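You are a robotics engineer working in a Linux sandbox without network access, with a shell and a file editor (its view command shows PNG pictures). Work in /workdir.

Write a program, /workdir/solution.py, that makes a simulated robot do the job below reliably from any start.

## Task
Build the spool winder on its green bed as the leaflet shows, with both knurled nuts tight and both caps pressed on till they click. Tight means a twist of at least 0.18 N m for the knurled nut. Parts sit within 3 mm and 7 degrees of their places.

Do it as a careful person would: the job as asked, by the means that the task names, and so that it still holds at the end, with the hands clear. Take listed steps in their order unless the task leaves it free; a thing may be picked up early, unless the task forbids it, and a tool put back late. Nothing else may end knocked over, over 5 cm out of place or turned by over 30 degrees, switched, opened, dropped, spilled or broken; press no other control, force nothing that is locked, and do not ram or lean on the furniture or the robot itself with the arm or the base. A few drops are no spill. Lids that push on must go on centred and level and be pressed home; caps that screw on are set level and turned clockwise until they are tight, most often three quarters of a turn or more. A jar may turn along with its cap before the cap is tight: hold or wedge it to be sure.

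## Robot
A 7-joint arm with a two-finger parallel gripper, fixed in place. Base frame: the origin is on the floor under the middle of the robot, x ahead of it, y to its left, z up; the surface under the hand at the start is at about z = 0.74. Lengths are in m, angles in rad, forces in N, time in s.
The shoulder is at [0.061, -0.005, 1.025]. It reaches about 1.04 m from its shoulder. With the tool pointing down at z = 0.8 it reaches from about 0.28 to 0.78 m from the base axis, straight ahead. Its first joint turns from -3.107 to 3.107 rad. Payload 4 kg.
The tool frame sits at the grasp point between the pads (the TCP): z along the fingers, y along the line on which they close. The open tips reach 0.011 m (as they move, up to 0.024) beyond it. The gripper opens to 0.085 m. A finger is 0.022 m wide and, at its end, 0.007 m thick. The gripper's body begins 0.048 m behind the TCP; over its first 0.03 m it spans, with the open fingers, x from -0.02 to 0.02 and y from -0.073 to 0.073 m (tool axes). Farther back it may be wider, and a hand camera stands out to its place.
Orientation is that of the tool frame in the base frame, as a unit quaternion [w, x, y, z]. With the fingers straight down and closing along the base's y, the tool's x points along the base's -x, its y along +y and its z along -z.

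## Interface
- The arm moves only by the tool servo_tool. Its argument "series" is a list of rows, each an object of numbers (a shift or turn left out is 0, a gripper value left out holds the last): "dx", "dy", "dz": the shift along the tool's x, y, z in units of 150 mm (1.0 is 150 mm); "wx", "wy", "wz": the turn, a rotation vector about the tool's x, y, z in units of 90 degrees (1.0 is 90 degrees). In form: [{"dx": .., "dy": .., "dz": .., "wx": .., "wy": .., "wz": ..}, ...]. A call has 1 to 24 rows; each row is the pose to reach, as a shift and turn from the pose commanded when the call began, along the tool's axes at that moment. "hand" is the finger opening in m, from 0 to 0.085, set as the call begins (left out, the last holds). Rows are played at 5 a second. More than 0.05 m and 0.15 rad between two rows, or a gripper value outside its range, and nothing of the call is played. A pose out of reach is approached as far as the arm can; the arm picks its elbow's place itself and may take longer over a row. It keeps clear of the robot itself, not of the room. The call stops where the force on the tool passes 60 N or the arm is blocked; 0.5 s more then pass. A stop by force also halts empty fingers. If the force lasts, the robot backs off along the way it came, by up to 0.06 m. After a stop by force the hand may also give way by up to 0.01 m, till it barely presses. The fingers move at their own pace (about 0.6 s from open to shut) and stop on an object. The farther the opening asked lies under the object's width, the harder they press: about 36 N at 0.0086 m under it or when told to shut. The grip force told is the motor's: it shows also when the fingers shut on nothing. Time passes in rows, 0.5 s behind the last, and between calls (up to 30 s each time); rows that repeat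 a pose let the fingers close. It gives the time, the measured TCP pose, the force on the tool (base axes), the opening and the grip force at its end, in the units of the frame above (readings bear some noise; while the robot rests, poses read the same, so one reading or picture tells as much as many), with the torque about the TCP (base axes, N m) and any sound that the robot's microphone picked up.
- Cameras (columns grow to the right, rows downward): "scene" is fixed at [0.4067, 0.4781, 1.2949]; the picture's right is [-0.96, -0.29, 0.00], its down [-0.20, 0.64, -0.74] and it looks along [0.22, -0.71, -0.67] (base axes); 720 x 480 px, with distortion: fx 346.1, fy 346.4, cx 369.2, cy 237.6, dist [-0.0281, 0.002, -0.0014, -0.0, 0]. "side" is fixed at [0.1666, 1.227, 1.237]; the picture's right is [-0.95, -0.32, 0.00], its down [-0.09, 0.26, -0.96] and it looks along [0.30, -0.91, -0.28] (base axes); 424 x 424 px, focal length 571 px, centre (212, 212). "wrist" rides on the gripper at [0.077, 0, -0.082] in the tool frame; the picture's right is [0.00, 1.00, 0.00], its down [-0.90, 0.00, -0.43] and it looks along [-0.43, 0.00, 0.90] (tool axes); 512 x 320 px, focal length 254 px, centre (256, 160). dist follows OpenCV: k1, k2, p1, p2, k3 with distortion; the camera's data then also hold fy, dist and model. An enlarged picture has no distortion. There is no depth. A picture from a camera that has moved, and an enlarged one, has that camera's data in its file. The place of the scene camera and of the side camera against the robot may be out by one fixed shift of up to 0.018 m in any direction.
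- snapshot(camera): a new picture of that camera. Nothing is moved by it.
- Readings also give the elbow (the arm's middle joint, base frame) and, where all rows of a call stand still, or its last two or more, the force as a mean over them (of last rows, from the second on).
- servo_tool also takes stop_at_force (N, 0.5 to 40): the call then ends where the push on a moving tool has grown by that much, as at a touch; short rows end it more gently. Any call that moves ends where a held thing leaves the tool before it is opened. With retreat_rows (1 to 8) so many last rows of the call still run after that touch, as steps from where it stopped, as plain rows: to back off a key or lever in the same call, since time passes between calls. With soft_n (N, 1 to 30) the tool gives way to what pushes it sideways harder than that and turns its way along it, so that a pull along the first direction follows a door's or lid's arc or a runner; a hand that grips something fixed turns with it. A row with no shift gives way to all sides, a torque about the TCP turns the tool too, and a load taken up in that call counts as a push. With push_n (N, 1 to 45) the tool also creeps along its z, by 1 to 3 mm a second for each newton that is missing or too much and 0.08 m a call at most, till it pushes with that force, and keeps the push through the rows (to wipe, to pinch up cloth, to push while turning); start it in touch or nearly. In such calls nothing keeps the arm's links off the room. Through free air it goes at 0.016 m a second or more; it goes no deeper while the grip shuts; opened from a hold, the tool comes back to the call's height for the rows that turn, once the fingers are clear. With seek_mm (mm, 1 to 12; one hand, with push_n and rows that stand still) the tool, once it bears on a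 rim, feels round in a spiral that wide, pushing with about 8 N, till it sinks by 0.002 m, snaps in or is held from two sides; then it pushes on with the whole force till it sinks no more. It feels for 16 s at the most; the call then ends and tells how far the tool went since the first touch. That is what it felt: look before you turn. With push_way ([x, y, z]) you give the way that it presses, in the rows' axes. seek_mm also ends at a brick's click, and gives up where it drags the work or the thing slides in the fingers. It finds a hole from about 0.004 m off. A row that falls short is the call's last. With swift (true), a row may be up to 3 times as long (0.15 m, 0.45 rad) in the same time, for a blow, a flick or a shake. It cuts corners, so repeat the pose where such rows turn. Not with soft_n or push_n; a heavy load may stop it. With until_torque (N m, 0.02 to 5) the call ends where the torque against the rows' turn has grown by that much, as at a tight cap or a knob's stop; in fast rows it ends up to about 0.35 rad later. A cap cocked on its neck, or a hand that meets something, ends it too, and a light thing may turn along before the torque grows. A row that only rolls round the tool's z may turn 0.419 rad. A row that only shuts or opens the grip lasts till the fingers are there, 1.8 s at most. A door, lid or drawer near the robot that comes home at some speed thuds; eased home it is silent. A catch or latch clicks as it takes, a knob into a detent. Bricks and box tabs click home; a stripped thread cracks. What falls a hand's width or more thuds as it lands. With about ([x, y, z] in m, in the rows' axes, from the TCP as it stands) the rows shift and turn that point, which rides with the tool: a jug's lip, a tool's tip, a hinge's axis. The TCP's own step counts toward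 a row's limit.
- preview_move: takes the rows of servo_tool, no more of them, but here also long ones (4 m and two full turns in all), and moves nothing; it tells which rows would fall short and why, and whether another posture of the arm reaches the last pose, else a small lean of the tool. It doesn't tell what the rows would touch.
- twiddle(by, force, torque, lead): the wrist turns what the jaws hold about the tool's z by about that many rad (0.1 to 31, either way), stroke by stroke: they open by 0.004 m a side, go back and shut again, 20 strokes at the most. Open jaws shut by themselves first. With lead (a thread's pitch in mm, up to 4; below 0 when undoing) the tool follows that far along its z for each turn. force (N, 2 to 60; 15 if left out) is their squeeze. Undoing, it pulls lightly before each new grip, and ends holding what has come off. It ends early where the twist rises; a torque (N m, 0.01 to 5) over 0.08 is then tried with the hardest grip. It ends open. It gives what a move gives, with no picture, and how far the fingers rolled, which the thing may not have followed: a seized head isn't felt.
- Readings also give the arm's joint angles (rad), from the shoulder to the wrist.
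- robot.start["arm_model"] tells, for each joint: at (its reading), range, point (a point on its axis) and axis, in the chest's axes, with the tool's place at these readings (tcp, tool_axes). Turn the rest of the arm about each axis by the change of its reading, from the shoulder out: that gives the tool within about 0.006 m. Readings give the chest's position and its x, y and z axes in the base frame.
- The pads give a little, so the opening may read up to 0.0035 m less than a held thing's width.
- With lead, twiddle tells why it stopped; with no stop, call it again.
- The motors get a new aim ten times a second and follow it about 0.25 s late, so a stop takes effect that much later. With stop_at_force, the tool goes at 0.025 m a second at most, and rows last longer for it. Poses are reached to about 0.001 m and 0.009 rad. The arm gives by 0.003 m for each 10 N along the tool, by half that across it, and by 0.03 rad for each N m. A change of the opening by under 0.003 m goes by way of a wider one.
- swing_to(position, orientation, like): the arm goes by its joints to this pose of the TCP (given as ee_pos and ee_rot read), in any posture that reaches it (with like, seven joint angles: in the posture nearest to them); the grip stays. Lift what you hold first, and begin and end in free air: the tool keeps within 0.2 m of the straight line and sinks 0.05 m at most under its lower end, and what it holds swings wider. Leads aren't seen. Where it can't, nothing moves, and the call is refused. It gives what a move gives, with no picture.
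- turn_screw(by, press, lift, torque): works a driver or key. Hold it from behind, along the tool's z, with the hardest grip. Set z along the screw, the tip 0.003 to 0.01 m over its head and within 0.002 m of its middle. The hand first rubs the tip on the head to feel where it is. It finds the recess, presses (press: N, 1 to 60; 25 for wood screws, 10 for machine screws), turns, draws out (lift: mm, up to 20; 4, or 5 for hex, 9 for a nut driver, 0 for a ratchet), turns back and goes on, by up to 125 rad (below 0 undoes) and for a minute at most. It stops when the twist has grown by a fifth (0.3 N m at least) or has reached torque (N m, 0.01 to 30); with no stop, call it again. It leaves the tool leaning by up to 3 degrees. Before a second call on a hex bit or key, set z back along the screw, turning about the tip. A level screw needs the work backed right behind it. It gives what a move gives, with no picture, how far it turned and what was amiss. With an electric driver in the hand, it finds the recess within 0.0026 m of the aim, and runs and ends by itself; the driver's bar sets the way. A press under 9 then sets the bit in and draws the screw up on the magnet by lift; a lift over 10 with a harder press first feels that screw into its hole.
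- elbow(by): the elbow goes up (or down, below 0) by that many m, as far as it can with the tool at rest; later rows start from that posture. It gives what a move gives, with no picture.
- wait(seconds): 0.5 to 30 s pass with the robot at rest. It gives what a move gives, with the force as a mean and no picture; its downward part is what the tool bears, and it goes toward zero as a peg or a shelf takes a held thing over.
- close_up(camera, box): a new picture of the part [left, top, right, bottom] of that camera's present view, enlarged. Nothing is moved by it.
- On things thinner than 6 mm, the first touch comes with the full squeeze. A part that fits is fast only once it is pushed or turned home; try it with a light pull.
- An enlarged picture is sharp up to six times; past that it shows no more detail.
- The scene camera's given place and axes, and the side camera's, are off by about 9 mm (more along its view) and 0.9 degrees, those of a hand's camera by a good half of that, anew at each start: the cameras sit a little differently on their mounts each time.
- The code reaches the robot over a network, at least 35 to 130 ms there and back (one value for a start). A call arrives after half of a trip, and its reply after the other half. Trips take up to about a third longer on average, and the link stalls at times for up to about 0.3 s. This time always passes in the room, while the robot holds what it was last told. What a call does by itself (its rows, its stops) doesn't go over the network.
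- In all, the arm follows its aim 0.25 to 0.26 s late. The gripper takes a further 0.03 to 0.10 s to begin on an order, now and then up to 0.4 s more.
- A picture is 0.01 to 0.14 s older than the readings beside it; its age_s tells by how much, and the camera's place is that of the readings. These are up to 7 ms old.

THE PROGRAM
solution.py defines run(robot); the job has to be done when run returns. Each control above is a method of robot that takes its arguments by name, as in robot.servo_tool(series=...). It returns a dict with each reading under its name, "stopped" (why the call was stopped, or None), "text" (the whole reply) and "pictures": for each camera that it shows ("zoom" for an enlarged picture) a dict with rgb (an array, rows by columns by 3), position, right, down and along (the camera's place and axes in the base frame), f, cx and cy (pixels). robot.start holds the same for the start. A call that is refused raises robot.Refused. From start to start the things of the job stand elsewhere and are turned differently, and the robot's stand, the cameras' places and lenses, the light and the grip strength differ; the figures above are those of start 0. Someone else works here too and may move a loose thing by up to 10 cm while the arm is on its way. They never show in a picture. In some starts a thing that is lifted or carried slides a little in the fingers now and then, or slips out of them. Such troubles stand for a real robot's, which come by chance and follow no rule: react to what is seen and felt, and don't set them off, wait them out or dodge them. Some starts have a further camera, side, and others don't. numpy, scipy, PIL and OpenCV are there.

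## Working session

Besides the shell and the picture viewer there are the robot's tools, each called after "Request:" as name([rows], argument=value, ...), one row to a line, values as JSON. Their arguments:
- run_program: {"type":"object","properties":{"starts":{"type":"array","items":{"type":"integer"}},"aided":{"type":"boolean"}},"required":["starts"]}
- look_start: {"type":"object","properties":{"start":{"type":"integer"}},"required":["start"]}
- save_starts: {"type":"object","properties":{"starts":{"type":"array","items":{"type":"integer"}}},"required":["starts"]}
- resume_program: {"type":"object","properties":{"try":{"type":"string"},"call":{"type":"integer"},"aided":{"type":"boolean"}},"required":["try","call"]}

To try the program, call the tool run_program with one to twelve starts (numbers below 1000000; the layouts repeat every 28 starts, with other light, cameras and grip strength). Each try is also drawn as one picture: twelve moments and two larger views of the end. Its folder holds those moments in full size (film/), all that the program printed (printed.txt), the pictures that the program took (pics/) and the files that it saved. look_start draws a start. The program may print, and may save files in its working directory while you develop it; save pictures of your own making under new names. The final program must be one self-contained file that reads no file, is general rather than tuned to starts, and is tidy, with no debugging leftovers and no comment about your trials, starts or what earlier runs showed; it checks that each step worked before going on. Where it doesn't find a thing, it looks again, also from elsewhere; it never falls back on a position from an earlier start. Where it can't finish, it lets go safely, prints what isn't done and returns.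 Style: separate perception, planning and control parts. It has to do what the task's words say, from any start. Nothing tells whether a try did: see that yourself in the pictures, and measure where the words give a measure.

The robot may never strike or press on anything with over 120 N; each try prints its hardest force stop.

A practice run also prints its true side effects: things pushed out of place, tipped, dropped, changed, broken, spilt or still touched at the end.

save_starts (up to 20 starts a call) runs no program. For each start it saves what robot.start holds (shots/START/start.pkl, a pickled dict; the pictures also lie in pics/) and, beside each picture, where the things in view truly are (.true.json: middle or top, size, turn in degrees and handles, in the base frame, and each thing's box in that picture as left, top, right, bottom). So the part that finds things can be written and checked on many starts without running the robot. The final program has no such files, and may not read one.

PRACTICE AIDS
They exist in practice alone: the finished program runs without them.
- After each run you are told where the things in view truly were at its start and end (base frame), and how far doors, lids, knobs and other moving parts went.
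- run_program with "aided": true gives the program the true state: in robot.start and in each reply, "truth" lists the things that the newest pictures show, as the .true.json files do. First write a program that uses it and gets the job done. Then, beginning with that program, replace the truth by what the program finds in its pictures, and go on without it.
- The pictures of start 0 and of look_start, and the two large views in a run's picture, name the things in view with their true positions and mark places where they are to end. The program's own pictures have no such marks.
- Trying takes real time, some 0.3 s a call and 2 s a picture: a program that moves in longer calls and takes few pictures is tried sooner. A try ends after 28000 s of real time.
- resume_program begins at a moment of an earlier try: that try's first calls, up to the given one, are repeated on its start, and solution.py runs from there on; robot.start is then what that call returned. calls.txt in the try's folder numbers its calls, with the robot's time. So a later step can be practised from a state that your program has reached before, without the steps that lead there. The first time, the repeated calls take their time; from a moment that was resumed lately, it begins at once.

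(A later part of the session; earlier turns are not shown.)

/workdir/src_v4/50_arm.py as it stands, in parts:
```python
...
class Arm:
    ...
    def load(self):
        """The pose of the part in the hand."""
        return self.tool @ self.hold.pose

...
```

```bash
cd /workdir; sed -n 120,235p runs/039_start128/log.txt | cut -c1-220; ls runs/039_start128 | grep -v '\.jpg\|\.png' | head; ls runs/039_start128 | wc -l
```

```text
[526 #290]    >> out of reach, approached as far as the arm can: row 1 [-0.8, 0.5, 0.8] 0.0849
[526 #291] STUDY knurled nut score 0.31 [ 518. -252.  753.] lean 77 
[558 #303]   measure knurled nut d [ 0.33 -0.05  0.  ] -0.0 s0.85 p0.93 
[560 #304]  grasp heading -90 tilt 0 lean 0 [-8.    0.   19.27]
[565 #307]   measure knurled nut d [ 0.31 -0.54  0.  ] -0.0 s0.83 p0.95 
[570 #312]   measure knurled nut d [-0.29  0.02  0.  ] -0.0 s0.80 p0.97 
[570 #312]  gripped 0.0262 28.4 [ 0.9 -0.1  0.4]
[573 #313]    >> stopped in row 6: the held thing left the tool; the commanded pose is now the measured one [0.7, 0.4, 0.2] 0.0
[573 #313] TROUBLE it is not in the fingers
[598 #324]   elbow 0.11083319120191197 [ 0.28  0.69  0.74  1.61 -0.2   0.63 -0.65]
[600 #325]    >> out of reach, approached as far as the arm can: row 1 [-0.1, -0.3, 0.7] 0.0849
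[602 #326]   elbow 0.10708103042390661 [ 0.25  0.92  0.65  1.31  0.01  0.94 -1.42]
[604 #327]    >> out of reach, approached as far as the arm can: row 1 [0.4, -0.7, -0.5] 0.0849
[615 #332]   elbow -0.12416873028520127 [-0.31  0.66 -0.77  1.73  0.55  0.97 -0.37]
[617 #333]    >> out of reach, approached as far as the arm can: row 1 [0.6, -0.8, 0.0] 0.0849
[620 #334]   elbow -0.11544054391791644 [-0.28  0.64 -0.7   1.73  0.5   0.96  1.14]
[622 #335]    >> out of reach, approached as far as the arm can: row 1 [-0.9, 0.0, -0.8] 0.0849
[629 #338] STUDY knurled nut score 0.70 [ 641. -274.  747.] lean 0 
[650 #342]   elbow 0.13866959433058343 [ 0.75  0.65  0.89  1.77 -0.59  1.01 -1.07]
[651 #343]    >> out of reach, approached as far as the arm can: row 1 [-0.1, -0.1, 0.6] 0.0849
[658 #345]   elbow 0.11708083690919285 [ 0.15  0.81  0.76  1.43 -0.29  1.11 -1.52]
[659 #346]    >> out of reach, approached as far as the arm can: row 1 [-0.5, 0.2, 0.7] 0.0849
[669 #350]   elbow -0.09318130069250385 [-0.2   0.67 -0.56  1.77  0.46  0.84 -0.11]
[671 #351]    >> out of reach, approached as far as the arm can: row 1 [-0.1, 0.7, 0.4] 0.0849
[683 #356]   elbow -0.08284785511323438 [-0.74  0.6  -0.5   1.69  0.58  0.83  2.04]
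[685 #357]    >> out of reach, approached as far as the arm can: row 1 [0.2, -0.3, -0.1] 0.0849
[685 #358] STUDY knurled nut score 0.31 [ 518. -252.  753.] lean 74 
[708 #366]   elbow 0.08256217317274857 [ 0.04  0.76  0.55  1.41 -0.13  1.1  -1.69]
[710 #367]    >> out of reach, approached as far as the arm can: row 1 [-0.5, 0.2, -0.5] 0.0849
[729 #375]   elbow -0.08516743018633414 [-0.67  0.7  -0.52  1.5   0.61  1.1   1.21]
[731 #376]    >> out of reach, approached as far as the arm can: row 1 [0.1, -0.4, -0.2] 0.0849
[734 #378] STUDY knurled nut score 0.31 [ 518. -252.  753.] lean 74 
[764 #390]   measure knurled nut d [-0.83 -0.04  0.  ] -0.0 s0.83 p0.94 
[766 #391]  grasp heading -90 tilt 0 lean 0 [-8.    0.   19.27]
[771 #394]   measure knurled nut d [ 0.25 -0.04  0.  ] -0.0 s0.85 p0.95 
[773 #396]   measure knurled nut d [-0.12 -0.09  0.  ] -0.0 s0.83 p0.98 
[773 #396]  gripped 0.0259 28.8 [0.  0.  1.2]
[784 #399]   elbow -0.08472761273698141 [ 0.1   0.84 -0.46  1.43  0.42  0.96  2.  ]
[785 #400]    >> out of reach, approached as far as the arm can: row 1 [0.4, -0.3, 0.1] 0.0259
[785 #401]   held knurled nut d [-0.1  -0.03  0.15] [ 0.03  0.01 -0.  ] s0.92  0.0259
[788 #403]    >> stopped in row 4: touch [-0.6, 0.3, -0.2] 0.0259
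[788 #403]  lowered [ 0.45 -0.19  7.73] [-0.6  0.3 -0.2]
[799 #407]    >> stopped in row 4: touch [-1.6, -0.1, 0.3] 0.0259
[799 #407]  caught True 6.50748099569598 [-1.6 -0.1  0.3]
[803 #409]   unwind -2.1687375771729442 -1.532
[804 #410]   elbow 0.15859881367793158 [ 0.82  0.97  0.94  1.46 -0.83  1.14 -1.39]
[806 #411]    >> out of reach, approached as far as the arm can: row 1 [0.6, -0.2, 0.2] 0.0369
[868 #414]    >> fingers rolled: 13.963 | strokes: 5 [0.0, 0.4, 0.4] 0.0395
[868 #414]  twiddled 0.28 [ 0.83 -0.21  4.33] -2.909
[870 #415]   unwind -3.399263702560936 -2.909
[938 #421]    >> fingers rolled: 13.963 | strokes: 5 [-0.2, 0.1, -0.1] 0.038
[938 #421]  twiddled 0.28 [-0.03 -0.31  2.33] -2.897
[939 #422]   unwind -3.406706901044012 -2.897
[1002 #425]    >> fingers rolled: 6.545 | strokes: 7 | stopped: the twist at the wrist rose to the torque asked for [1.0, -0.5, 0.2] 0.0392
[1002 #425]  twiddled 0.28 [-0.11 -0.45  1.63] -0.379
[1008 #430]    >> stopped in row 2: the torque grew by the amount asked; the commanded pose is now the measured one [-0.4, 0.3, 1.4] 0.0247
[1008 #430]  tight? 0.10999999999999999 -0.005992654780731854 [-0.05, 0.03, -0.06]
[1014 #435]   seated knurled nut d [ 0.46 -0.15  0.35] -0.0 s0.74 p0.86 
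[1014 #435] ===== knurled nut
[1038 #447]   elbow 0.08510815114457287 [ 0.03  0.59  0.62  1.59 -0.45  1.08 -1.6 ]
[1039 #448]    >> out of reach, approached as far as the arm can: row 1 [-1.2, 0.4, 0.2] 0.0852
[1042 #449]   elbow 0.0965162132860627 [-0.12  0.59  0.67  1.74 -0.66  0.86 -2.04]
[1044 #450]    >> out of reach, approached as far as the arm can: row 1 [0.2, 0.7, 0.0] 0.0852
[1056 #457]   elbow -0.09689648145879454 [-0.76  0.74 -0.58  1.45  0.43  1.1  -0.16]
[1057 #458]    >> out of reach, approached as far as the arm can: row 1 [-0.4, 0.3, -0.2] 0.0852
[1060 #460] STUDY knurled nut score 0.33 [ 518. -250.  754.] lean 103 
[1097 #471]   elbow -0.10847294716143777 [-0.23  0.68 -0.62  1.77  0.51  0.86 -0.22]
[1098 #472]    >> out of reach, approached as far as the arm can: row 1 [-0.4, -0.5, -0.3] 0.0852
[1109 #476]   elbow -0.08371197910460135 [-0.66  0.66 -0.52  1.58  0.61  1.02  1.42]
[1111 #477]    >> out of reach, approached as far as the arm can: row 1 [0.2, -0.2, -0.1] 0.0852
[1111 #478] STUDY knurled nut score 0.33 [ 519. -252.  753.] lean 78 
[1149 #493]   elbow 0.11599209032676853 [ 0.82  1.16  0.76  1.1   0.01  0.61 -1.13]
[1151 #494]    >> out of reach, approached as far as the arm can: row 1 [0.5, 0.5, -0.1] 0.0852
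[1157 #499]   elbow -0.07510902975324124 [-0.06  0.93 -0.42  1.31  0.76  0.39 -0.52]
[1159 #500]    >> out of reach, approached as far as the arm can: row 1 [-0.5, -0.9, 0.7] 0.0852
[1161 #501]   elbow -0.13769914115878426 [-0.4   1.05 -0.71  1.43  0.74  0.17  0.03]
[1165 #502]    >> out of reach, approached as far as the arm can: row 1 [0.1, -0.7, -0.6] 0.0852
[1165 #503] STUDY knurled nut score 0.16 [878. 155. 824.] lean 84 
[1174 #504]   elbow 0.07723037920423054 [ 0.33  0.79  0.5   1.39 -0.94  0.6   0.92]
[1175 #505]    >> out of reach, approached as far as the arm can: row 1 [0.3, 0.3, 0.0] 0.0852
[1178 #506]   elbow 0.09024101631268446 [ 0.45  0.79  0.73  1.03 -0.55  1.14  0.17]
[1179 #507]    >> out of reach, approached as far as the arm can: row 1 [0.0, 0.3, 0.5] 0.0852
[1188 #513]   elbow 0.10295524546105607 [ 0.69  1.01  0.65  1.24 -0.33  0.43 -0.42]
[1191 #514]    >> out of reach, approached as far as the arm can: row 1 [-0.3, 0.0, -0.6] 0.0852
[1198 #518]   elbow -0.12212415274863275 [-0.31  1.03 -0.64  1.41  0.62  0.14  0.08]
[1202 #519]    >> out of reach, approached as far as the arm can: row 1 [-0.1, -0.8, 0.0] 0.0852
[1202 #520] STUDY knurled nut score 0.20 [882. 156. 817.] lean 97 
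[1213 #522]   elbow 0.08506291341815701 [ 0.38  0.4   0.79  1.7  -0.51  0.87  0.59]
[1215 #523]    >> out of reach, approached as far as the arm can: row 1 [-0.3, 0.1, -0.2] 0.0852
[1235 #535]   elbow 0.09540190585954578 [ 0.83  0.94  0.72  1.05 -0.29  0.85 -0.58]
[1237 #536]    >> out of reach, approached as far as the arm can: row 1 [-0.2, 0.4, -0.2] 0.0852
[1247 #543]   elbow -0.13239927562803153 [-0.45  1.08 -0.73  1.37  0.55  0.22  0.28]
[1252 #544]    >> out of reach, approached as far as the arm can: row 1 [0.8, -0.2, -0.5] 0.0852
[1252 #545] STUDY knurled nut score 0.65 [872. 164. 823.] lean 113 
[1261 #547]   elbow 0.08029797254777747 [ 0.17  0.77  0.67  1.03 -0.59  1.15  0.43]
[1263 #548]    >> out of reach, approached as far as the arm can: row 1 [-0.1, -0.1, 0.4] 0.0852
[1269 #551]   elbow 0.07944779319164391 [ 0.63  0.94  0.45  1.47 -0.32  0.06 -0.18]
[1272 #552]    >> out of reach, approached as far as the arm can: row 1 [0.1, 0.5, -0.4] 0.0852
[1281 #558]   elbow -0.10513718631588356 [-0.21  1.   -0.54  1.42  0.48  0.11  0.12]
[1286 #559]    >> out of reach, approached as far as the arm can: row 1 [-0.3, -0.1, 0.8] 0.0852
[1286 #560] STUDY knurled nut score 0.49 [878. 153. 822.] lean 104 
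[1298 #562]   elbow 0.08522168251160545 [-0.02  0.48  0.69  1.55 -0.6   0.98  0.89]
[1299 #563]    >> out of reach, approached as far as the arm can: row 1 [-1.3, 0.2, 0.7] 0.0852
[1342 #585]   elbow 0.09939764401921601 [ 1.14  0.64  0.68  1.58 -0.27  0.76 -0.46]
[1344 #586]    >> out of reach, approached as far as the arm can: row 1 [0.3, -0.3, 0.3] 0.0852
[1355 #593]   elbow -0.1407432544258919 [-0.07  1.16 -0.81  1.23 -0.04  0.67  1.36]
[1358 #594]    >> out of reach, approached as far as the arm can: row 1 [0.3, 0.6, 0.1] 0.0852
[1370 #600] STUDY knurled nut score 0.15 [629. 497. 755.] lean 87 
[1387 #604]   elbow 0.12871776445566116 [ 1.73  0.5   0.99  1.96 -0.25  0.66 -0.67]
[1389 #605]    >> out of reach, approached as far as the arm can: row 1 [-0.4, 0.4, -0.6] 0.0852
[1409 #617] id knurled nut 0.70 [ 0.52 -0.25] ['crank cap 0.98 0.96', 'knurled nut 0.73 0.47', 'thread guide 0.63 0.34'] -> crank cap 
[1415 #621] id knurled nut 0.71 [ 0.52 -0.25] ['crank cap 0.98 0.98', 'knurled nut 0.73 0.50', 'thread guide 0.63 0.35'] -> crank cap 
[1434 #629] TROUBLE it was not found
[1470 #647]   elbow 0.0812568141282941 [-0.17  0.57  0.59  1.74 -0.6   0.83 -2.09]
[1471 #648]    >> out of reach, approached as far as the arm can: row 1 [-0.5, -1.0, -0.5] 0.0852
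[1485 #656] STUDY knurled nut score 0.37 [ 517. -250.  753.] lean 96 
calls.txt
ck_0089.pkl
ck_0115.pkl
ck_0139.pkl
ck_0165.pkl
ck_0192.pkl
ck_0212.pkl
ck_0234.pkl
ck_0256.pkl
ck_0435.pkl
1795
```

```bash
cd /workdir; cat src/60_job.py
```

```text
# ---------------------------------------------------------------------------
# Control: taking parts and putting them down
# ---------------------------------------------------------------------------

class Handler:
    """Picks parts up, keeps track of them in the fingers, and lets go of them."""

    def __init__(self, arm, scout):
        self.arm, self.scout, self.scene = arm, scout, scout.scene
        self.last_seen = self.scene.middle
        self.failed = []

    def plan(self, part, place, habit=None, *without):
        place = place if part.upright or part.kind.topples else None
        return plan_grasp(Space(self.arm.reach, self.scene, part, *without), part, place, habit, self.failed)

    def sight(self, part, reach, yaw_doubt):
        self.last_seen = part.middle
        if self.scout.measure(part, reach, yaw_doubt) is None:
            self.scene.loose.remove(part)
            raise Trouble("it is no longer where it was")

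    def approach(self, part, place):
        """Hover before a part, looking again until the planned grasp stays the same; None if there is no room."""
        arm, grasp = self.arm, None
        for look in range(4):
            former, grasp = grasp, self.plan(part, place, grasp)
            if grasp is None:
                break
            self.failed.append(grasp)
            arm.travel(self.scout.space, grasp.hover)
            self.failed.pop()
            if former is not None and grasp.unlike(former) < 0.12 or look == 3:
                break
            arm.grip(grasp.hold.grip.approach)
            self.sight(part, 0.006, 0.15 if part.kind.symmetry == 1 else np.pi)
        return grasp

    def take(self, part, place):
        """Close the fingers on a part; False if there is no room for them."""
        arm, grasp = self.arm, self.approach(part, place)
        if grasp is None:
            return False
        dev(' grasp heading %.0f tilt %.0f' % (np.degrees(heading_of(grasp.tool)), grasp.hold.tilt), 'lean %.0f' % np.degrees(part.pose.lean), grasp.hold.pose(np.array([grasp.hold.grip.x, 0, np.mean(grasp.hold.grip.span)]) * MM) * 1e3)  # DEV
        self.failed.append(grasp)
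        arm.grip(grasp.hold.grip.approach)
        if not arm.feel(grasp.tool.p - arm.aim.p, 6, 0.005):
            raise Trouble("the fingers met something on the way down")
        planned = part.middle
        self.sight(part, 0.004, 0.05)
        arm.settle(grasp.tool.shifted(part.middle - planned))
        arm.grip(0)
        self.scene.loose.remove(part)
        hold = arm.hold = grasp.hold
        arm.check_grip()
        view = self.scout.measure(part, 0.002, 0.05)
        if view is not None:
            hold.pose = arm.tool.inverse() @ part.pose.leaned(grasp.sway, part.middle)
        hold.seen = fit_held(part.kind, view or arm.look(part.hull, 0.008), hold.pose)[0]
        if view is None or not part.upright:
            hold.pose = hold.seen
        dev(' gripped', arm.opening, arm.reply['grip_force'], arm.force)  # DEV
        self.failed.pop()
        return True

    def lift(self, force):
        """Draw the held part straight up, over the pins if it is on the bed; False if that force does not free it."""
        arm = self.arm
        lowest = arm.load(arm.hold.kind.shape.hull)[:, 2].min()
        free = arm.feel(max(0.022, self.scene.is_over_bed(arm.load.p) * (TABLE + 0.09 - lowest)) * UP, force)
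        arm.check_grip()
        return free

    def check_hold(self):
        """Look whether the held part has slid or swung in the fingers, and allow for it."""
        arm, hold, shape = self.arm, self.arm.hold, self.arm.hold.kind.shape
        view = arm.look(arm.load(shape.hull), 0.008)
        seen, share = fit_held(hold.kind, view, hold.seen)
        change = seen @ hold.seen.inverse()
        slide = seen(shape.middle) - hold.seen(shape.middle)
        dev_held(arm, view, seen, share, slide, change)  # DEV
        if share > 0.45 and np.linalg.norm(rotvec(change.R)) > np.clip(2.6 * MM / shape.size, 0.03, 0.16):
            hold.pose, hold.seen = change @ hold.pose, seen
        elif share > 0.45 and np.linalg.norm(slide) > 0.7 * MM:
            hold.pose, hold.seen = hold.pose.shifted(slide), hold.seen.shifted(slide)

    def carry(self, goal, height):
        """Bring the held part to that height over a pose."""
        arm = self.arm
        arm.travel(self.scout.space, goal.shifted((height + 0.005) * UP) @ arm.hold.pose.inverse())
        self.check_hold()
        if arm.hold.kind.symmetry == 0 and goal.lean < 0.1:
            goal = Pose(goal.p, about_z(arm.load.yaw))
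        above = goal.shifted(height * UP) @ arm.hold.pose.inverse()
        if np.linalg.norm(above.R - arm.aim.R) > 0.03:
            arm.travel(self.scout.space, above.shifted(0.005 * UP))
        arm.move(above)
        arm.settle(above, arm.hold.pose.p)
        arm.check_grip()

    def park(self):
        """Put the held part on the table, or if there is no room on whatever is under it, and let go of it."""
        arm, space, kind = self.arm, self.scout.space, self.arm.hold.kind
        goal = plan_parking(space, arm.hold)
        dev(' park', goal and goal.p, goal and 'lean %.0f' % np.degrees(goal.lean))  # DEV
        if goal is None or not arm.can_travel(space, goal.shifted(0.03 * UP) @ arm.hold.pose.inverse()):
            return self.set_down()
        self.carry(goal, 0.025)
        arm.feel(-0.034 * UP, 4, 0.003)
        arm.check_grip()
        part = Part(kind, Pose([*arm.load.p[:2], TABLE], about_z(arm.load.yaw)))
        stands = arm.load.lean < 0.1
        self.let_go()
        if stands and not kind.topples:
            self.scene.loose.insert(0, part)

    def set_down(self):
        """Lower the held part straight down till it touches, and let go of it."""
        arm = self.arm
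        arm.feel((TABLE - 0.005 - arm.load(arm.hold.kind.shape.hull)[:, 2].min()) * UP, 4, 0.005)
        self.let_go()

    def let_go(self):
        """Ease off, open the fingers and draw them straight up."""
        arm = self.arm
        self.last_seen, released = arm.load.p, arm.hold.grip.released
        arm.ease()
        arm.hold = None
        arm.grip(released)
        self.rise()

    def rise(self):
        arm = self.arm
        arm.feel(0.03 * UP, 10, 0.005)
        lifts = (arm.aim.shifted(height * UP) for height in (0.05, 0.035, 0.02))
        arm.move(next(filter(arm.reach.allows, lifts), arm.aim))
        arm.unwind(Reach.ROLL_LIMIT - 0.1)

    def set_aside(self, part):
        """Move a part to a free place on the table; False if there is no room to grasp it."""
        self.scene.reckon(part)
        if not self.take(part, None):
            return False
        if not self.lift(20):
            raise Trouble(f"the {part.kind.name} does not come free")
        self.park()
        return True

    def make_room(self, part, place):
        """Move away a neighbour that leaves no room to grasp a part, or else draw the part into the open.

        If that neighbour had been fitted, the part is moved too, so that the neighbour can go back first.
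        """
        def distance(other):
            return np.linalg.norm(other.middle - part.middle)

        def can_drag(*without):
            return plan_drag(Space(self.arm.reach, self.scene, part, *without), part) is not None

        def hinders(other):
            return self.plan(part, place, None, other) is not None or can_drag(other) and not can_drag()

        fitted = self.scene.liftable
        others = [other for other in self.scene.loose + fitted
                  if other is not part and not other.kind.stand and distance(other) < 0.1]
        moved = next(filter(self.set_aside, filter(hinders, sorted(others, key=distance)[:3])), None)
        if moved is None or moved in fitted and not self.set_aside(part):
            self.drag(part)

    def swivel(self, part, angle):
        """Turn a part on its seat by that angle, or as far as there is room."""
        arm, axis = self.arm, part.pose.p
        if not self.take(part, None):
            raise Trouble("there is no room to turn it")
        space, ends = self.scout.space, (0, angle + np.sign(angle) * part.kind.backlash, angle)
        turns = np.concatenate([np.linspace(a, b, int(abs(b - a) / 0.05) + 2) for a, b in zip(ends, ends[1:])])
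        balls = hand_balls(round(arm.hold.grip.released / MM))
        poses = list(takewhile(lambda pose: arm.reach.allows(pose, 0.002) and space.clearance(balls, pose) > 0,
                               (arm.aim.turned(turn, axis) for turn in turns)))
        arm.play(poses + poses[-1:], stop_at_force=12, until_torque=0.5)
        dev(' swivelled', np.degrees(angle), len(poses), len(turns), np.degrees(arm.load.yaw - self.scene.bed.yaw))  # DEV
        self.let_go()

    def drag(self, part):
        """Press the shut finger tips lightly on a part and draw it away; it has to be looked for afterwards."""
        arm, space = self.arm, self.scout.space
        self.scene.loose.remove(part)
        self.last_seen, plan = part.middle, plan_drag(self.scout.space, part)
        if plan is None:
            raise Trouble("there is no room to grasp it")
        tool, shift = plan
        dev(' drag ', part.middle * 1e3, shift * 1e3, 'heading %.0f' % np.degrees(heading_of(tool)))  # DEV
        arm.grip(0)
        arm.travel(space, tool.shifted(0.08 * UP))
        if not arm.feel(-0.086 * UP, 4, 0.003):
            dev('  pressed', (arm.tool.p - tool.p) * 1e3, arm.force)  # DEV
            arm.move(arm.aim.shifted(-1.6 * MM * UP))
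            dev('  pressed', (arm.tool.p - tool.p) * 1e3, arm.force)  # DEV
            arm.feel(shift, 15, 0.003)
            dev('  dragged', (arm.tool.p - tool.p) * 1e3, arm.force)  # DEV
        self.last_seen = arm.tool.p
        self.rise()

    def clear(self):
        """After trouble, get the hand empty and clear of everything."""
        arm = self.arm
        arm.aim = arm.tool
        if arm.holds and (arm.load.p[2] > TABLE + 0.1 or self.lift(8)):
            self.park()
        elif arm.holds:
            self.let_go()
        else:
            if arm.hold is not None:
                self.last_seen = arm.tool.p
            arm.hold = None
            arm.grip(arm.opening + 0.009)
            self.rise()


# ---------------------------------------------------------------------------
# Control: fitting a part that is held over its seat
# ---------------------------------------------------------------------------

class Fitter:
    """Slides, screws or presses the held part onto a seat, where its foot is to stand at the height `floor`."""

    TIGHT, TIGHTENING = 0.21, 0.28       # N m: the twist that a nut has to bear, and the most that is asked for
    LEVER = 0.0115                       # the twist that the pads hand on to a nut for each N of their squeeze
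    PITCH = 1.25

    def __init__(self, arm, seat, spot):
        self.arm, self.seat, self.spot = arm, seat, spot
        self.tight = False
        arm.sounds.clear()

    @property
    def height(self):
        """How far the held part stands over its seat, in mm."""
        return (self.arm.load.p[2] - self.spot[2]) / MM

    @property
    def fast(self):
        """Whether the part has been fastened as its seat asks."""
        clicked = self.arm.sounds.count("snap") > self.arm.sounds.count("pop")
        return {"slide": True, "screw": self.tight, "press": clicked}[self.seat.fastening]

    def fit(self):
        {"slide": self.slide_on, "screw": self.screw_on, "press": self.press_on}[self.seat.fastening]()

    def lower(self, force=6):
        """Lower the held part until it bears on something, and tell its height then."""
        self.arm.feel(-(self.height + 2.5) * MM * UP, force, 0.003)
        self.arm.check_grip()
        dev(' lowered', (self.arm.load.p - self.spot) * 1e3, self.arm.force)  # DEV
        return self.height

    def push(self, poses, force, **options):
        """Pass through those poses while pushing straight down."""
        return self.arm.play(poses, push_n=force, push_way=(-self.arm.aim.R[2]).tolist(), **options)

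    def seek(self):
        """Feel round for the pin under the held part."""
        self.push([self.arm.aim] * 3, 8, seek_mm=4)

    def probe(self):
        """Set the held part down on points in rings round its seat, till it sinks."""
        arm, rim = self.arm, self.height
        for radius, count in ((1.6, 6), (3.0, 12)):
            for bearing in 2 * np.pi * np.arange(count) / count:
                point = self.spot + (radius * about_z(bearing)[:, 0] + (rim + 3) * UP) * MM
                above = arm.tool.shifted(point - arm.load.p)
                arm.move(arm.aim.shifted(3 * MM * UP), above)
                arm.settle(above, arm.hold.pose.p)
                if self.lower() < rim - 2.5:
                    return

    def wiggle(self, angle):
        """Turn the held part to and fro under a light push."""
        arm = self.arm
        self.push([arm.aim.turned(angle * np.sin(phase), arm.load.p) for phase in np.linspace(0, 2 * np.pi, 21)[1:]], 5)

    def slide_on(self):
        seat = self.seat
        rim = 6 if seat.key else seat.entry - seat.z - 4
        for attempt in range(6):
            if self.lower(8 if attempt else 6) < 2:
                return
            if attempt in (2, 4) and seat.kind.symmetry:
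                self.wiggle(seat.kind.play)
            elif attempt == 3 and self.height > rim:
                self.probe()
            elif attempt in (1, 3):
                self.seek()
        if self.height > rim:
            raise Trouble("it does not go on")

    def press_on(self):
        for attempt in range(3):
            if self.lower() > 3 and self.lower(8) > 3:
                (self.probe if attempt == 1 and self.height > 4.5 else self.seek)()
            for force in (14, 20):
                if not self.fast and self.height < 4.5:
                    self.push([self.arm.aim] * 5, force)
                    dev(' pressed', force, self.height, self.arm.force)  # DEV
            if self.fast:
                return
        raise Trouble("it does not click")

    def screw_on(self):
        """Turn the nut onto its stud in one long stroke, try it with a light pull, and tighten it."""
        arm = self.arm
        for attempt in range(3):
            self.lower()
            if attempt:
                self.seek()
            start = arm.aim
            self.push([arm.aim] * 4, 4)
            for _ in range(2):
                self.push([arm.aim.turned(-0.15 * k, arm.load.p) for k in range(1, 16)], 4)
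            caught = not arm.feel(0.004 * UP, 4, 0.001)
            dev(' caught', caught, self.height, arm.force)  # DEV
            arm.check_grip()
            if caught:
                return self.tighten()
            arm.move(arm.aim.shifted(0.004 * UP), start.shifted(0.008 * UP))
        raise Trouble("its thread does not catch")

    def tighten(self):
        """Run down a nut that is on its thread till the twist has twice shown it to be tight."""
        arm, grip = self.arm, self.arm.hold.grip
        height, rises = float(np.clip(self.height, 0, 8)), 0
        torque = float(np.clip(self.LEVER * arm.reply["grip_force"], self.TIGHT, self.TIGHTENING))
        arm.ease()
        for _ in range(8):
            self.centre(grip, height)
            arm.run("twiddle", by=2.5 if rises else 31, force=15, torque=torque, lead=self.PITCH)
            dev(' twiddled', torque, (arm.load.p - self.spot) * 1e3, arm.reply['joint angles'][6])  # DEV
            if arm.said("shut on nothing"):
                raise Trouble("it came off its stud")
            height = float(np.clip(self.height, 0, height))
            if arm.said("twist at the wrist rose"):
                height, rises = 0.0, rises + 1
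                self.tight = rises > 1 or self.resists(grip)
            if self.tight:
                return
        raise Trouble("it does not get tight")

    def centre(self, grip, height):
        """Set the open fingers upright round a nut at that height on its stud."""
        arm = self.arm
        arm.grip(grip.approach)
        arm.unwind(2.0)
        tcp = self.spot + ((height + grip.floor) * MM + tip_reach(grip.width * MM)) * UP
        goal = Pose(tcp, tool_axes(heading_of(arm.tool)))
        arm.move(goal, stop_at_force=8)
        arm.settle(goal)
        arm.hold.pose = goal.inverse() @ Pose(self.spot + height * MM * UP)

    def resists(self, grip):
        """Whether the nut bears the twist that counts as tight."""
        arm = self.arm
        self.centre(grip, 0.0)
        arm.grip(0)
        arm.check_grip()
        start, lack = arm.aim, self.TIGHT - arm.twist
        if lack > 0:
            arm.play([start.turned(-0.025 * k) for k in range(1, 13)], until_torque=max(lack, 0.02))
        dev(' tight?', lack, wrap(arm.tool.yaw - start.yaw), arm.reply['moment'])  # DEV
        return lack <= 0 or arm.said("the torque grew")


# ---------------------------------------------------------------------------
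# The job
# ---------------------------------------------------------------------------

class Step:
    """One part's way to its seat: it is looked at and moved until it is seen there and known to be fast."""

    MOST_MOVES = 20

    def __init__(self, handler, seat):
        self.handler, self.arm, self.scout, self.scene = handler, handler.arm, handler.scout, handler.scene
        self.seat, self.place = seat, place_of(seat, self.scene)
        self.goal = self.place.poses[0]
        self.fitter = Fitter(self.arm, seat, self.goal.p)
        self.may_be_seated = False
        handler.failed.clear()

    def carry_out(self):
        """Fit the part, unless an earlier one has to be put back first."""
        troubled = False
        for _ in range(self.MOST_MOVES):
            try:
                if troubled:
                    self.handler.clear()
                troubled = False
                if self.seat is not self.scene.vacant[0]:
                    return
                part = self.locate()
                if self.is_down(part) and not self.scene.skew(part) and self.fitter.fast:
                    return self.scene.reckon(part, self.seat)
                if self.is_down(part) and self.seat.key:
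                    self.swivel(part)
                else:
                    self.move(part)
            except Trouble as trouble:
                troubled = True
                print(f"{self.seat.kind.name}: {trouble}")
                dev('TROUBLE', trouble); dev_truth(self.arm, self.seat.kind)  # DEV
        raise Trouble(f"the {self.seat.kind.name} could not be fitted")

    def locate(self):
        kind, scene = self.seat.kind, self.scene
        part = self.scout.find_seated(kind, self.goal) if self.may_be_seated and scene.lacks(kind) else None
        self.may_be_seated = False
        if part is not None:
            scene.loose.insert(0, part)
            return part
        parts = self.scout.find(kind, self.handler.last_seen)
        if not parts:
            raise Trouble("it was not found")
        return max(parts, key=self.is_on_seat)

    def is_on_seat(self, part):
        return part.pose.lean < 0.05 + part.kind.sag and np.linalg.norm(level(part.pose.p - self.goal.p)) < 3 * MM

    def is_down(self, part):
        return self.is_on_seat(part) and part.pose.p[2] - self.goal.p[2] < 3.5 * MM

    def swivel(self, part):
        """Turn the part, and with it what it is keyed to, to the leaflet's yaw."""
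        self.goal, self.may_be_seated = Pose(self.goal.p, self.scene.bed.R), True
        self.handler.swivel(part, -self.scene.skew(part))

    def move(self, part):
        """Take the part to its seat or, if no grasp does for that, to a place from where one will."""
        handler, arm = self.handler, self.arm
        upright, may_be_threaded = part.upright, self.seat.fastening == "screw" and self.is_on_seat(part)
        if self.seat.key and not self.is_on_seat(part):
            self.scout.inspect(self.seat.key)
            self.place = place_of(self.seat, self.scene)
        if not handler.take(part, self.place):
            return handler.make_room(part, self.place)
        if not handler.lift(5 if may_be_threaded else 20):
            if not may_be_threaded:
                raise Trouble("it does not come free")
            self.may_be_seated = True
            self.fitter.tighten()
            return handler.let_go()
        goal = plan_release(self.scout.space, arm.hold, self.place)[1]
        if goal is None or not (upright or part.kind.topples):
            return handler.park()
        handler.carry(goal, self.place.rise)
        if arm.hold.tilt > self.place.most_tilt + 12:
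            return handler.park()
        self.goal, self.may_be_seated = goal, True
        self.fitter.fit()
        handler.let_go()


def build(handler):
    """Fill the seats in the leaflet's order, and then see again to the parts that have been turned since."""
    scene = handler.scene
    for _ in range(len(LEAFLET) + 10):
        if not scene.vacant:
            for part in filter(scene.skew, map(handler.scout.inspect, TURNING_PARTS)):
                scene.reckon(part)
        if not scene.vacant:
            return
        dev_save(handler); dev('=====', scene.vacant[0].kind.name)  # DEV
        Step(handler, scene.vacant[0]).carry_out()
    raise Trouble("parts keep leaving their places")


def withdraw(handler):
    """Leave the hand empty and well above the bed."""
    arm, scout = handler.arm, handler.scout
    for _ in range(3):
        try:
            handler.clear()
            arm.travel(scout.space, scout.lookout(scout.LOOKOUTS[0], known_free=True))
            return
        except Trouble as trouble:
            print(f"withdrawing: {trouble}")
    if arm.holds:
        handler.set_down()


def run(robot):
    robot = Counting(robot)  # DEV
    arm = Arm(robot)
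    scout = Scout(arm)
    try:
        scout.find_bed()
    except Trouble as trouble:
        print(f"Nothing is built: {trouble}.")
        return
    handler = Handler(arm, scout)
    try:
        scout.survey()
        dev_compare(scout.scene)  # DEV
        build(handler)
        print("The spool winder is built.")
    except Trouble as trouble:
        lacking = ", ".join(seat.kind.name for seat in scout.scene.vacant)
        print(f"Stopped, since {trouble}. Not fitted: {lacking}.")
    withdraw(handler)
    dev_end(handler)  # DEV
```

```bash
cd /workdir; sed -n 1,120p runs/039_start128/log.txt | grep -v "elbow\|out of reach" | cut -c1-220; ls runs/039_start128/ | sed 's/[0-9]\+/N/g' | sort | uniq -c; ls runs/039_start128/film
```

```text
[43 #25] mount [ 1.27  2.64 -5.94] rot [0.13 0.11 0.22] bed [579.25 135.34 740.12] rot [ -0.    -0.   -90.06] 0.98 10
[52 #28] id crank cap 0.98 [ 0.7  -0.26] ['crank cap 0.88 0.54'] -> crank cap 
[52 #29] id spool cap 0.89 [ 0.65 -0.08] ['spool cap 0.97 0.97'] -> spool cap 
[52 #30] id silk cone 0.89 [ 0.63 -0.15] ['silk cone 0.96 0.83'] -> silk cone 
[52 #31] id gear bridge 0.87 [0.74 0.08] ['gear bridge 0.86 1.00'] -> gear bridge 
[52 #32] id medium gear 0.86 [0.47 0.12] ['medium gear 0.87 0.95'] -> medium gear 
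[52 #33] id spacer 0.72 [ 0.78 -0.19] ['spacer 0.96 0.84'] -> spacer 
[52 #34] id thread guide 0.69 [ 0.74 -0.2 ] ['thread guide 0.75 0.77', 'bare spool 0.43 0.24'] -> thread guide 
[52 #35] id knurled nut 0.69 [ 0.52 -0.25] ['crank cap 0.97 0.98', 'knurled nut 0.76 0.48'] -> crank cap 
[52 #36] id spacer 0.67 [ 0.72 -0.12] ['spacer 0.94 0.91'] -> spacer 
[52 #37] id crank handle 0.63 [ 0.49 -0.14] ['crank handle 0.67 0.25', 'cone disc 0.61 0.48'] -> None 
[52 #38] id cone disc 0.56 [ 0.49 -0.16] ['crank handle 0.66 0.24', 'cone disc 0.61 0.50'] -> None 
[52 #39] id knurled nut 0.51 [ 0.74 -0.22] [] -> None 
[52 #40] id bare spool 0.40 [ 0.73 -0.19] ['bare spool 0.43 0.20'] -> None 
[64 #43] id spindle gear 0.83 [0.53 0.22] ['spindle gear 0.89 0.77', 'spool cap 0.64 0.39'] -> spindle gear 
[64 #44] id crank handle 0.76 [0.81 0.38] [] -> None 
[64 #45] id large gear 0.75 [ 0.95 -0.19] ['large gear 0.70 0.16'] -> None 
[64 #46] id large gear 0.72 [0.85 0.26] ['large gear 0.68 0.36'] -> None 
[64 #47] id knurled nut 0.70 [ 0.64 -0.28] ['crank cap 0.95 0.53', 'knurled nut 0.85 0.92'] -> knurled nut 
[64 #48] id large gear 0.54 [0.85 0.13] ['large gear 0.53 0.28'] -> None 
[64 #49] id large gear 0.47 [ 0.89 -0.14] ['large gear 0.48 0.26'] -> None 
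[64 #50] id large gear 0.43 [ 0.87 -0.13] ['large gear 0.42 0.23'] -> None 
[64 #51] id large gear 0.42 [0.84 0.02] ['large gear 0.41 0.34'] -> None 
[64 #52] id large gear 0.42 [0.84 0.08] [] -> None 
[64 #53] id bare spool 0.34 [ 0.74 -0.2 ] ['bare spool 0.49 0.32'] -> None 
[77 #56] id large gear 0.92 [0.38 0.28] ['large gear 0.85 0.95'] -> large gear 
[77 #57] id cone disc 0.87 [ 0.48 -0.16] ['cone disc 0.94 0.93', 'crank handle 0.53 0.34'] -> cone disc 
[82 #60] id knurled nut 0.64 [ 0.52 -0.25] ['crank cap 0.93 0.97', 'knurled nut 0.70 0.46', 'thread guide 0.70 0.36'] -> crank cap 
[82 #61] id bare spool 0.35 [ 0.73 -0.2 ] ['bare spool 0.46 0.36'] -> None 
[87 #64] id bare spool 0.81 [ 0.83 -0.25] ['bare spool 0.94 0.88'] -> bare spool 
[92 #67] id knurled nut 0.68 [ 0.52 -0.25] ['crank cap 0.98 0.97', 'knurled nut 0.74 0.54', 'thread guide 0.64 0.35'] -> crank cap 
[100 #72] id crank handle 0.82 [0.81 0.38] ['crank handle 0.78 0.92'] -> crank handle 
[112 #77] id knurled nut 0.67 [ 0.52 -0.25] ['crank cap 0.97 0.98', 'thread guide 0.75 0.44', 'knurled nut 0.71 0.49'] -> crank cap 
[121 #82] id knurled nut 0.68 [ 0.52 -0.25] ['crank cap 1.00 1.00', 'knurled nut 0.71 0.50', 'thread guide 0.64 0.32'] -> crank cap 
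[137 #89] FOUND 14 lacks ['knurled nut']
[137 #89] ===== large gear
[148 #95]   measure large gear d [-0.   -0.49  0.  ] 0.0 s0.97 p0.90 
[150 #96]  grasp heading -105 tilt 0 lean 0 [ 0.    0.   11.97]
[155 #99]   measure large gear d [ 0.21 -0.25  0.  ] 0.1 s0.93 p0.91 
[160 #104]   measure large gear d [-1.24  0.26  0.  ] -0.0 s0.95 p0.92 
[160 #104]  gripped 0.0219 28.6 [-0.7  1.3 -0.1]
[167 #107]   held large gear d [ 0.06  0.03 -0.14] [0.09 0.07 0.07] s0.96  0.0219
[175 #110]  lowered [ 0.86 -0.04 -0.17] [-0.8 -1.4  4.1]
[181 #115]   seated large gear d [-0.29  0.04 -0.14] 0.1 s0.96 p0.89 
[181 #115] ===== medium gear
[190 #119]   measure medium gear d [ 0.15 -0.41  0.  ] -0.0 s0.91 p0.87 
[193 #120]  grasp heading -163 tilt 0 lean 0 [ 0.    0.   18.78]
[198 #123]   measure medium gear d [ 0.06 -0.1   0.  ] 0.0 s0.90 p0.88 
[202 #127]   measure medium gear d [-0.24  0.36  0.  ] -0.1 s0.89 p0.89 
[202 #127]  gripped 0.047 29.1 [ 0.4 -0.3  0.1]
[211 #131]   held medium gear d [ 0.17 -0.04 -0.28] [-0.06  0.29  0.  ] s0.91  0.047
[215 #134]  lowered [ 0.65  0.42 -0.04] [ 1.  -2.4  2.4]
[221 #139]   seated medium gear d [-0.11  0.26  0.21] 0.4 s0.89 p0.83 
[221 #139] ===== spindle gear
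[230 #143]   measure spindle gear d [ 0.48 -0.89  0.  ] -0.0 s0.90 p0.75 
[232 #144]  grasp heading 150 tilt 0 lean 0 [ 0.    0.   18.18]
[238 #147]   measure spindle gear d [-0.01  0.09  0.  ] -0.1 s0.87 p0.82 
[244 #152]   measure spindle gear d [-0.78 -1.34  0.  ] -0.9 s0.78 p0.74 
[244 #152]  gripped 0.0157 28.7 [-0.6  0.6  0.2]
[254 #156]   held spindle gear d [ 0.08  0.05 -0.19] [-0.06 -0.2  -0.47] s0.82  0.0157
[260 #160]    >> stopped in row 9: touch [1.1, 0.7, 0.1] 0.0157
[260 #160]  lowered [ 0.22 -0.22  0.18] [1.1 0.7 0.1]
[266 #165]   seated spindle gear d [-0.17 -0.23  1.  ] 0.5 s0.83 p0.73 
[266 #165] ===== spacer
[284 #168]   measure spacer d [-0.04  0.05  0.  ] -0.0 s0.85 p0.93 
[288 #169]  grasp heading 180 tilt 0 lean 0 [ 0.    0.   19.14]
[293 #172]   measure spacer d [ 0.36 -0.03  0.  ] -0.0 s0.69 p0.99 
[298 #177]   measure spacer d [-0.43  0.13  0.  ] 0.0 s0.49 p0.99 
[298 #177]  gripped 0.017 28.7 [-0.1 -0.1  0.1]
[308 #182]   held spacer d [-0.45  0.02  0.45] [ 0.12 -0.63 -0.  ] s0.78  0.017
[311 #184]    >> stopped in row 5: touch [-1.1, -0.2, -0.7] 0.017
[311 #184]  lowered [ 0.69  0.3  30.87] [-1.1 -0.2 -0.7]
[312 #185]    >> stopped in row 3: touch [0.0, -2.2, 1.6] 0.017
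[312 #185]  lowered [ 0.67  0.4  30.97] [ 0.  -2.2  1.6]
[317 #186]    >> mean force: [-0.37, -1.31, 3.88] | the tool went since the first touch: [-0.0005, -0.0013, -0.031] | stopped in row 3: it sank and bears again, or is held from two sides; the commanded pose is now the me
[318 #187]  lowered [ 0.62  0.06 -0.24] [-2.1 -2.2  3.7]
[325 #192]   seated spacer d [ 0.05 -0.27  1.75] -0.0 s0.78 p0.67 
[325 #192] ===== spacer
[333 #196]   measure spacer d [ 0.35 -0.04  0.  ] -0.0 s0.83 p0.88 
[336 #197]  grasp heading -165 tilt 8 lean 0 [-0.28  0.   20.59]
[341 #200]   measure spacer d [0.   0.04 0.  ] 0.0 s0.70 p0.96 
[343 #202]   measure spacer d [-0.09  0.5   0.  ] 0.0 s0.58 p1.00 
[343 #202]  gripped 0.0159 29.0 [ 0.5 -0.1 -0.1]
[350 #205]   held spacer d [ 0.07  0.12 -0.2 ] [-0.05  0.18  0.  ] s0.74  0.0159
[355 #207]  lowered [ 1.51 -0.09  0.07] [-1.9  0.2  3.5]
[361 #212]   seated spacer d [ 0.35 -0.3   0.83] 0.0 s0.88 p0.61 
[361 #212] ===== cone disc
[372 #215]   measure cone disc d [0.22 0.41 0.  ] -0.0 s0.91 p0.90 
[375 #216]  grasp heading 150 tilt 0 lean 0 [ 0.    0.   18.22]
[380 #219]   measure cone disc d [ 0.36 -0.27  0.  ] -0.0 s0.87 p0.88 
[385 #224]   measure cone disc d [-0.65 -0.49  0.  ] -0.0 s0.84 p0.88 
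[385 #224]  gripped 0.0475 28.0 [ 0.1 -0.5  0.2]
[392 #227]   held cone disc d [ 0.22  0.04 -0.3 ] [-0.15  0.32  0.  ] s0.87  0.0475
[397 #229]    >> stopped in row 17: touch [2.4, 0.8, -1.1] 0.0475
[397 #229]  lowered [0.55 0.24 1.81] [ 2.4  0.8 -1.1]
[403 #234]   seated cone disc d [0.59 0.01 0.72] -0.0 s0.95 p0.84 
[403 #234] ===== gear bridge
[410 #237]   measure gear bridge d [-0.04 -0.22  0.  ] -0.0 s1.00 p0.90 
[412 #238]  grasp heading -90 tilt 0 lean 0 [ 0.    0.   16.07]
[417 #241]   measure gear bridge d [0.23 0.19 0.  ] 0.0 s0.99 p0.89 
[421 #244]   measure gear bridge d [-0.04  0.01  0.  ] 0.0 s0.99 p0.89 
[421 #244]  gripped 0.0341 28.5 [ 0.5 -0.2  1.2]
[427 #247]   held gear bridge d [ 0.13 -0.05  0.11] [ 0.03 -0.12 -0.03] s0.97  0.0341
[436 #251]    >> stopped in row 22: touch [0.5, -0.3, -0.5] 0.0341
[436 #251]  lowered [ 1.29 -0.06  0.28] [ 0.5 -0.3 -0.5]
[442 #256]   seated gear bridge d [-0.54 -0.51  0.51] -0.0 s1.00 p0.95 
[442 #256] ===== knurled nut
[477 #274] STUDY knurled nut score 0.33 [ 518. -250.  753.] lean 101 
      1 calls.txt
      9 ck_N.pkl
      1 film
      1 film.png
      1 log.txt
      1 map.png
      1 pics
      1 printed.txt
      1 solution.py
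    189 studyN.jpg
    189 studyN.pkl
    700 vN.jpg
    700 vN.pkl
00_0s.png
01_188s.png
02_467s.png
03_1181s.png
04_2210s.png
05_3016s.png
06_4123s.png
07_5071s.png
08_6922s.png
09_9424s.png
10_10446s.png
11_11909s.png
```

Request:
save_starts(starts=[128])

```text
shots/128: start.pkl, pics/000_scene.true.json, pics/000_wrist.true.json, pics/000_side.true.json
```

Request:
look_start(start=128)

```text
clock: 0.0
ee_pos: [0.396, 0.2338, 1.1172]
ee_rot: [0.0, 0.0, 1.0, 0.0]
ft_force: [0.2, 0.0, 0.7]
moment: [0.0, -0.04, -0.02]
grip_width: 0.0851
grip_force: 0.0
joint angles: [0.461, 0.236, -0.194, 1.363, 0.045, 1.546, 2.492]
elbow: [0.1494, 0.0374, 1.4358]
chest position: [-0.0, -0.0, 1.0246]
chest axes: [[1.0, 0.0, 0.0], [0.0, 1.0, 0.0], [0.0, 0.0, 1.0]]
pictures: runs/041_start128/pics/000_scene.png, runs/041_start128/pics/000_wrist.png, runs/041_start128/pics/000_side.png
```

```bash
cd /workdir; python3 - <<'E'
import json
for c in ('scene','wrist','side'):
    d=json.load(open(f'shots/128/pics/000_{c}.true.json'))
    print(c)
    L=d if isinstance(d,list) else d.get('things',d)
    for t in L: print('  ',{k:v for k,v in t.items()} if 'nut' in str(t) else (t.get('name'),t.get('middle') or t.get('top')))
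E
```

```text
scene
   ('large gear', None)
   ('medium gear', None)
   ('spindle gear', None)
   ('gear bridge', None)
   ('spacer', None)
   ('spacer', None)
   ('crank handle', None)
   ('bare spool', None)
   ('thread guide', None)
   ('cone disc', None)
   ('silk cone', None)
   {'name': 'knurled nut', 'centre': [0.702, -0.261, 0.747], 'size': [0.026, 0.025, 0.014], 'yaw': 71.0, 'tilt': 0, 'foot_top_z': [0.74, 0.754], 'box': [299, 231, 307, 238]}
   {'name': 'knurled nut', 'centre': [0.642, -0.274, 0.747], 'size': [0.026, 0.025, 0.014], 'yaw': -143.0, 'tilt': 0, 'foot_top_z': [0.74, 0.754], 'box': [317, 231, 325, 238]}
   ('crank cap', None)
   ('spool cap', None)
wrist
   ('large gear', None)
   ('medium gear', None)
   ('spindle gear', None)
   ('gear bridge', None)
   ('spacer', None)
   ('spacer', None)
   ('crank handle', None)
   ('bare spool', None)
   ('thread guide', None)
   ('cone disc', None)
   ('silk cone', None)
   {'name': 'knurled nut', 'centre': [0.702, -0.261, 0.747], 'size': [0.026, 0.025, 0.014], 'yaw': 71.0, 'tilt': 0, 'foot_top_z': [0.74, 0.754], 'box': [28, 221, 43, 233]}
   {'name': 'knurled nut', 'centre': [0.642, -0.274, 0.747], 'size': [0.026, 0.025, 0.014], 'yaw': -143.0, 'tilt': 0, 'foot_top_z': [0.74, 0.754], 'box': [11, 199, 28, 211]}
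   ('crank cap', None)
   ('spool cap', None)
side
   ('large gear', None)
   ('medium gear', None)
   ('spindle gear', None)
   ('gear bridge', None)
   ('spacer', None)
   ('spacer', None)
   ('crank handle', None)
   ('bare spool', None)
   ('thread guide', None)
   ('cone disc', None)
   ('silk cone', None)
   {'name': 'knurled nut', 'centre': [0.702, -0.261, 0.747], 'size': [0.026, 0.025, 0.014], 'yaw': 71.0, 'tilt': 0, 'foot_top_z': [0.74, 0.754]}
   {'name': 'knurled nut', 'centre': [0.642, -0.274, 0.747], 'size': [0.026, 0.025, 0.014], 'yaw': -143.0, 'tilt': 0, 'foot_top_z': [0.74, 0.754], 'box': [264, 200, 272, 206]}
   ('crank cap', None)
   ('spool cap', None)
```

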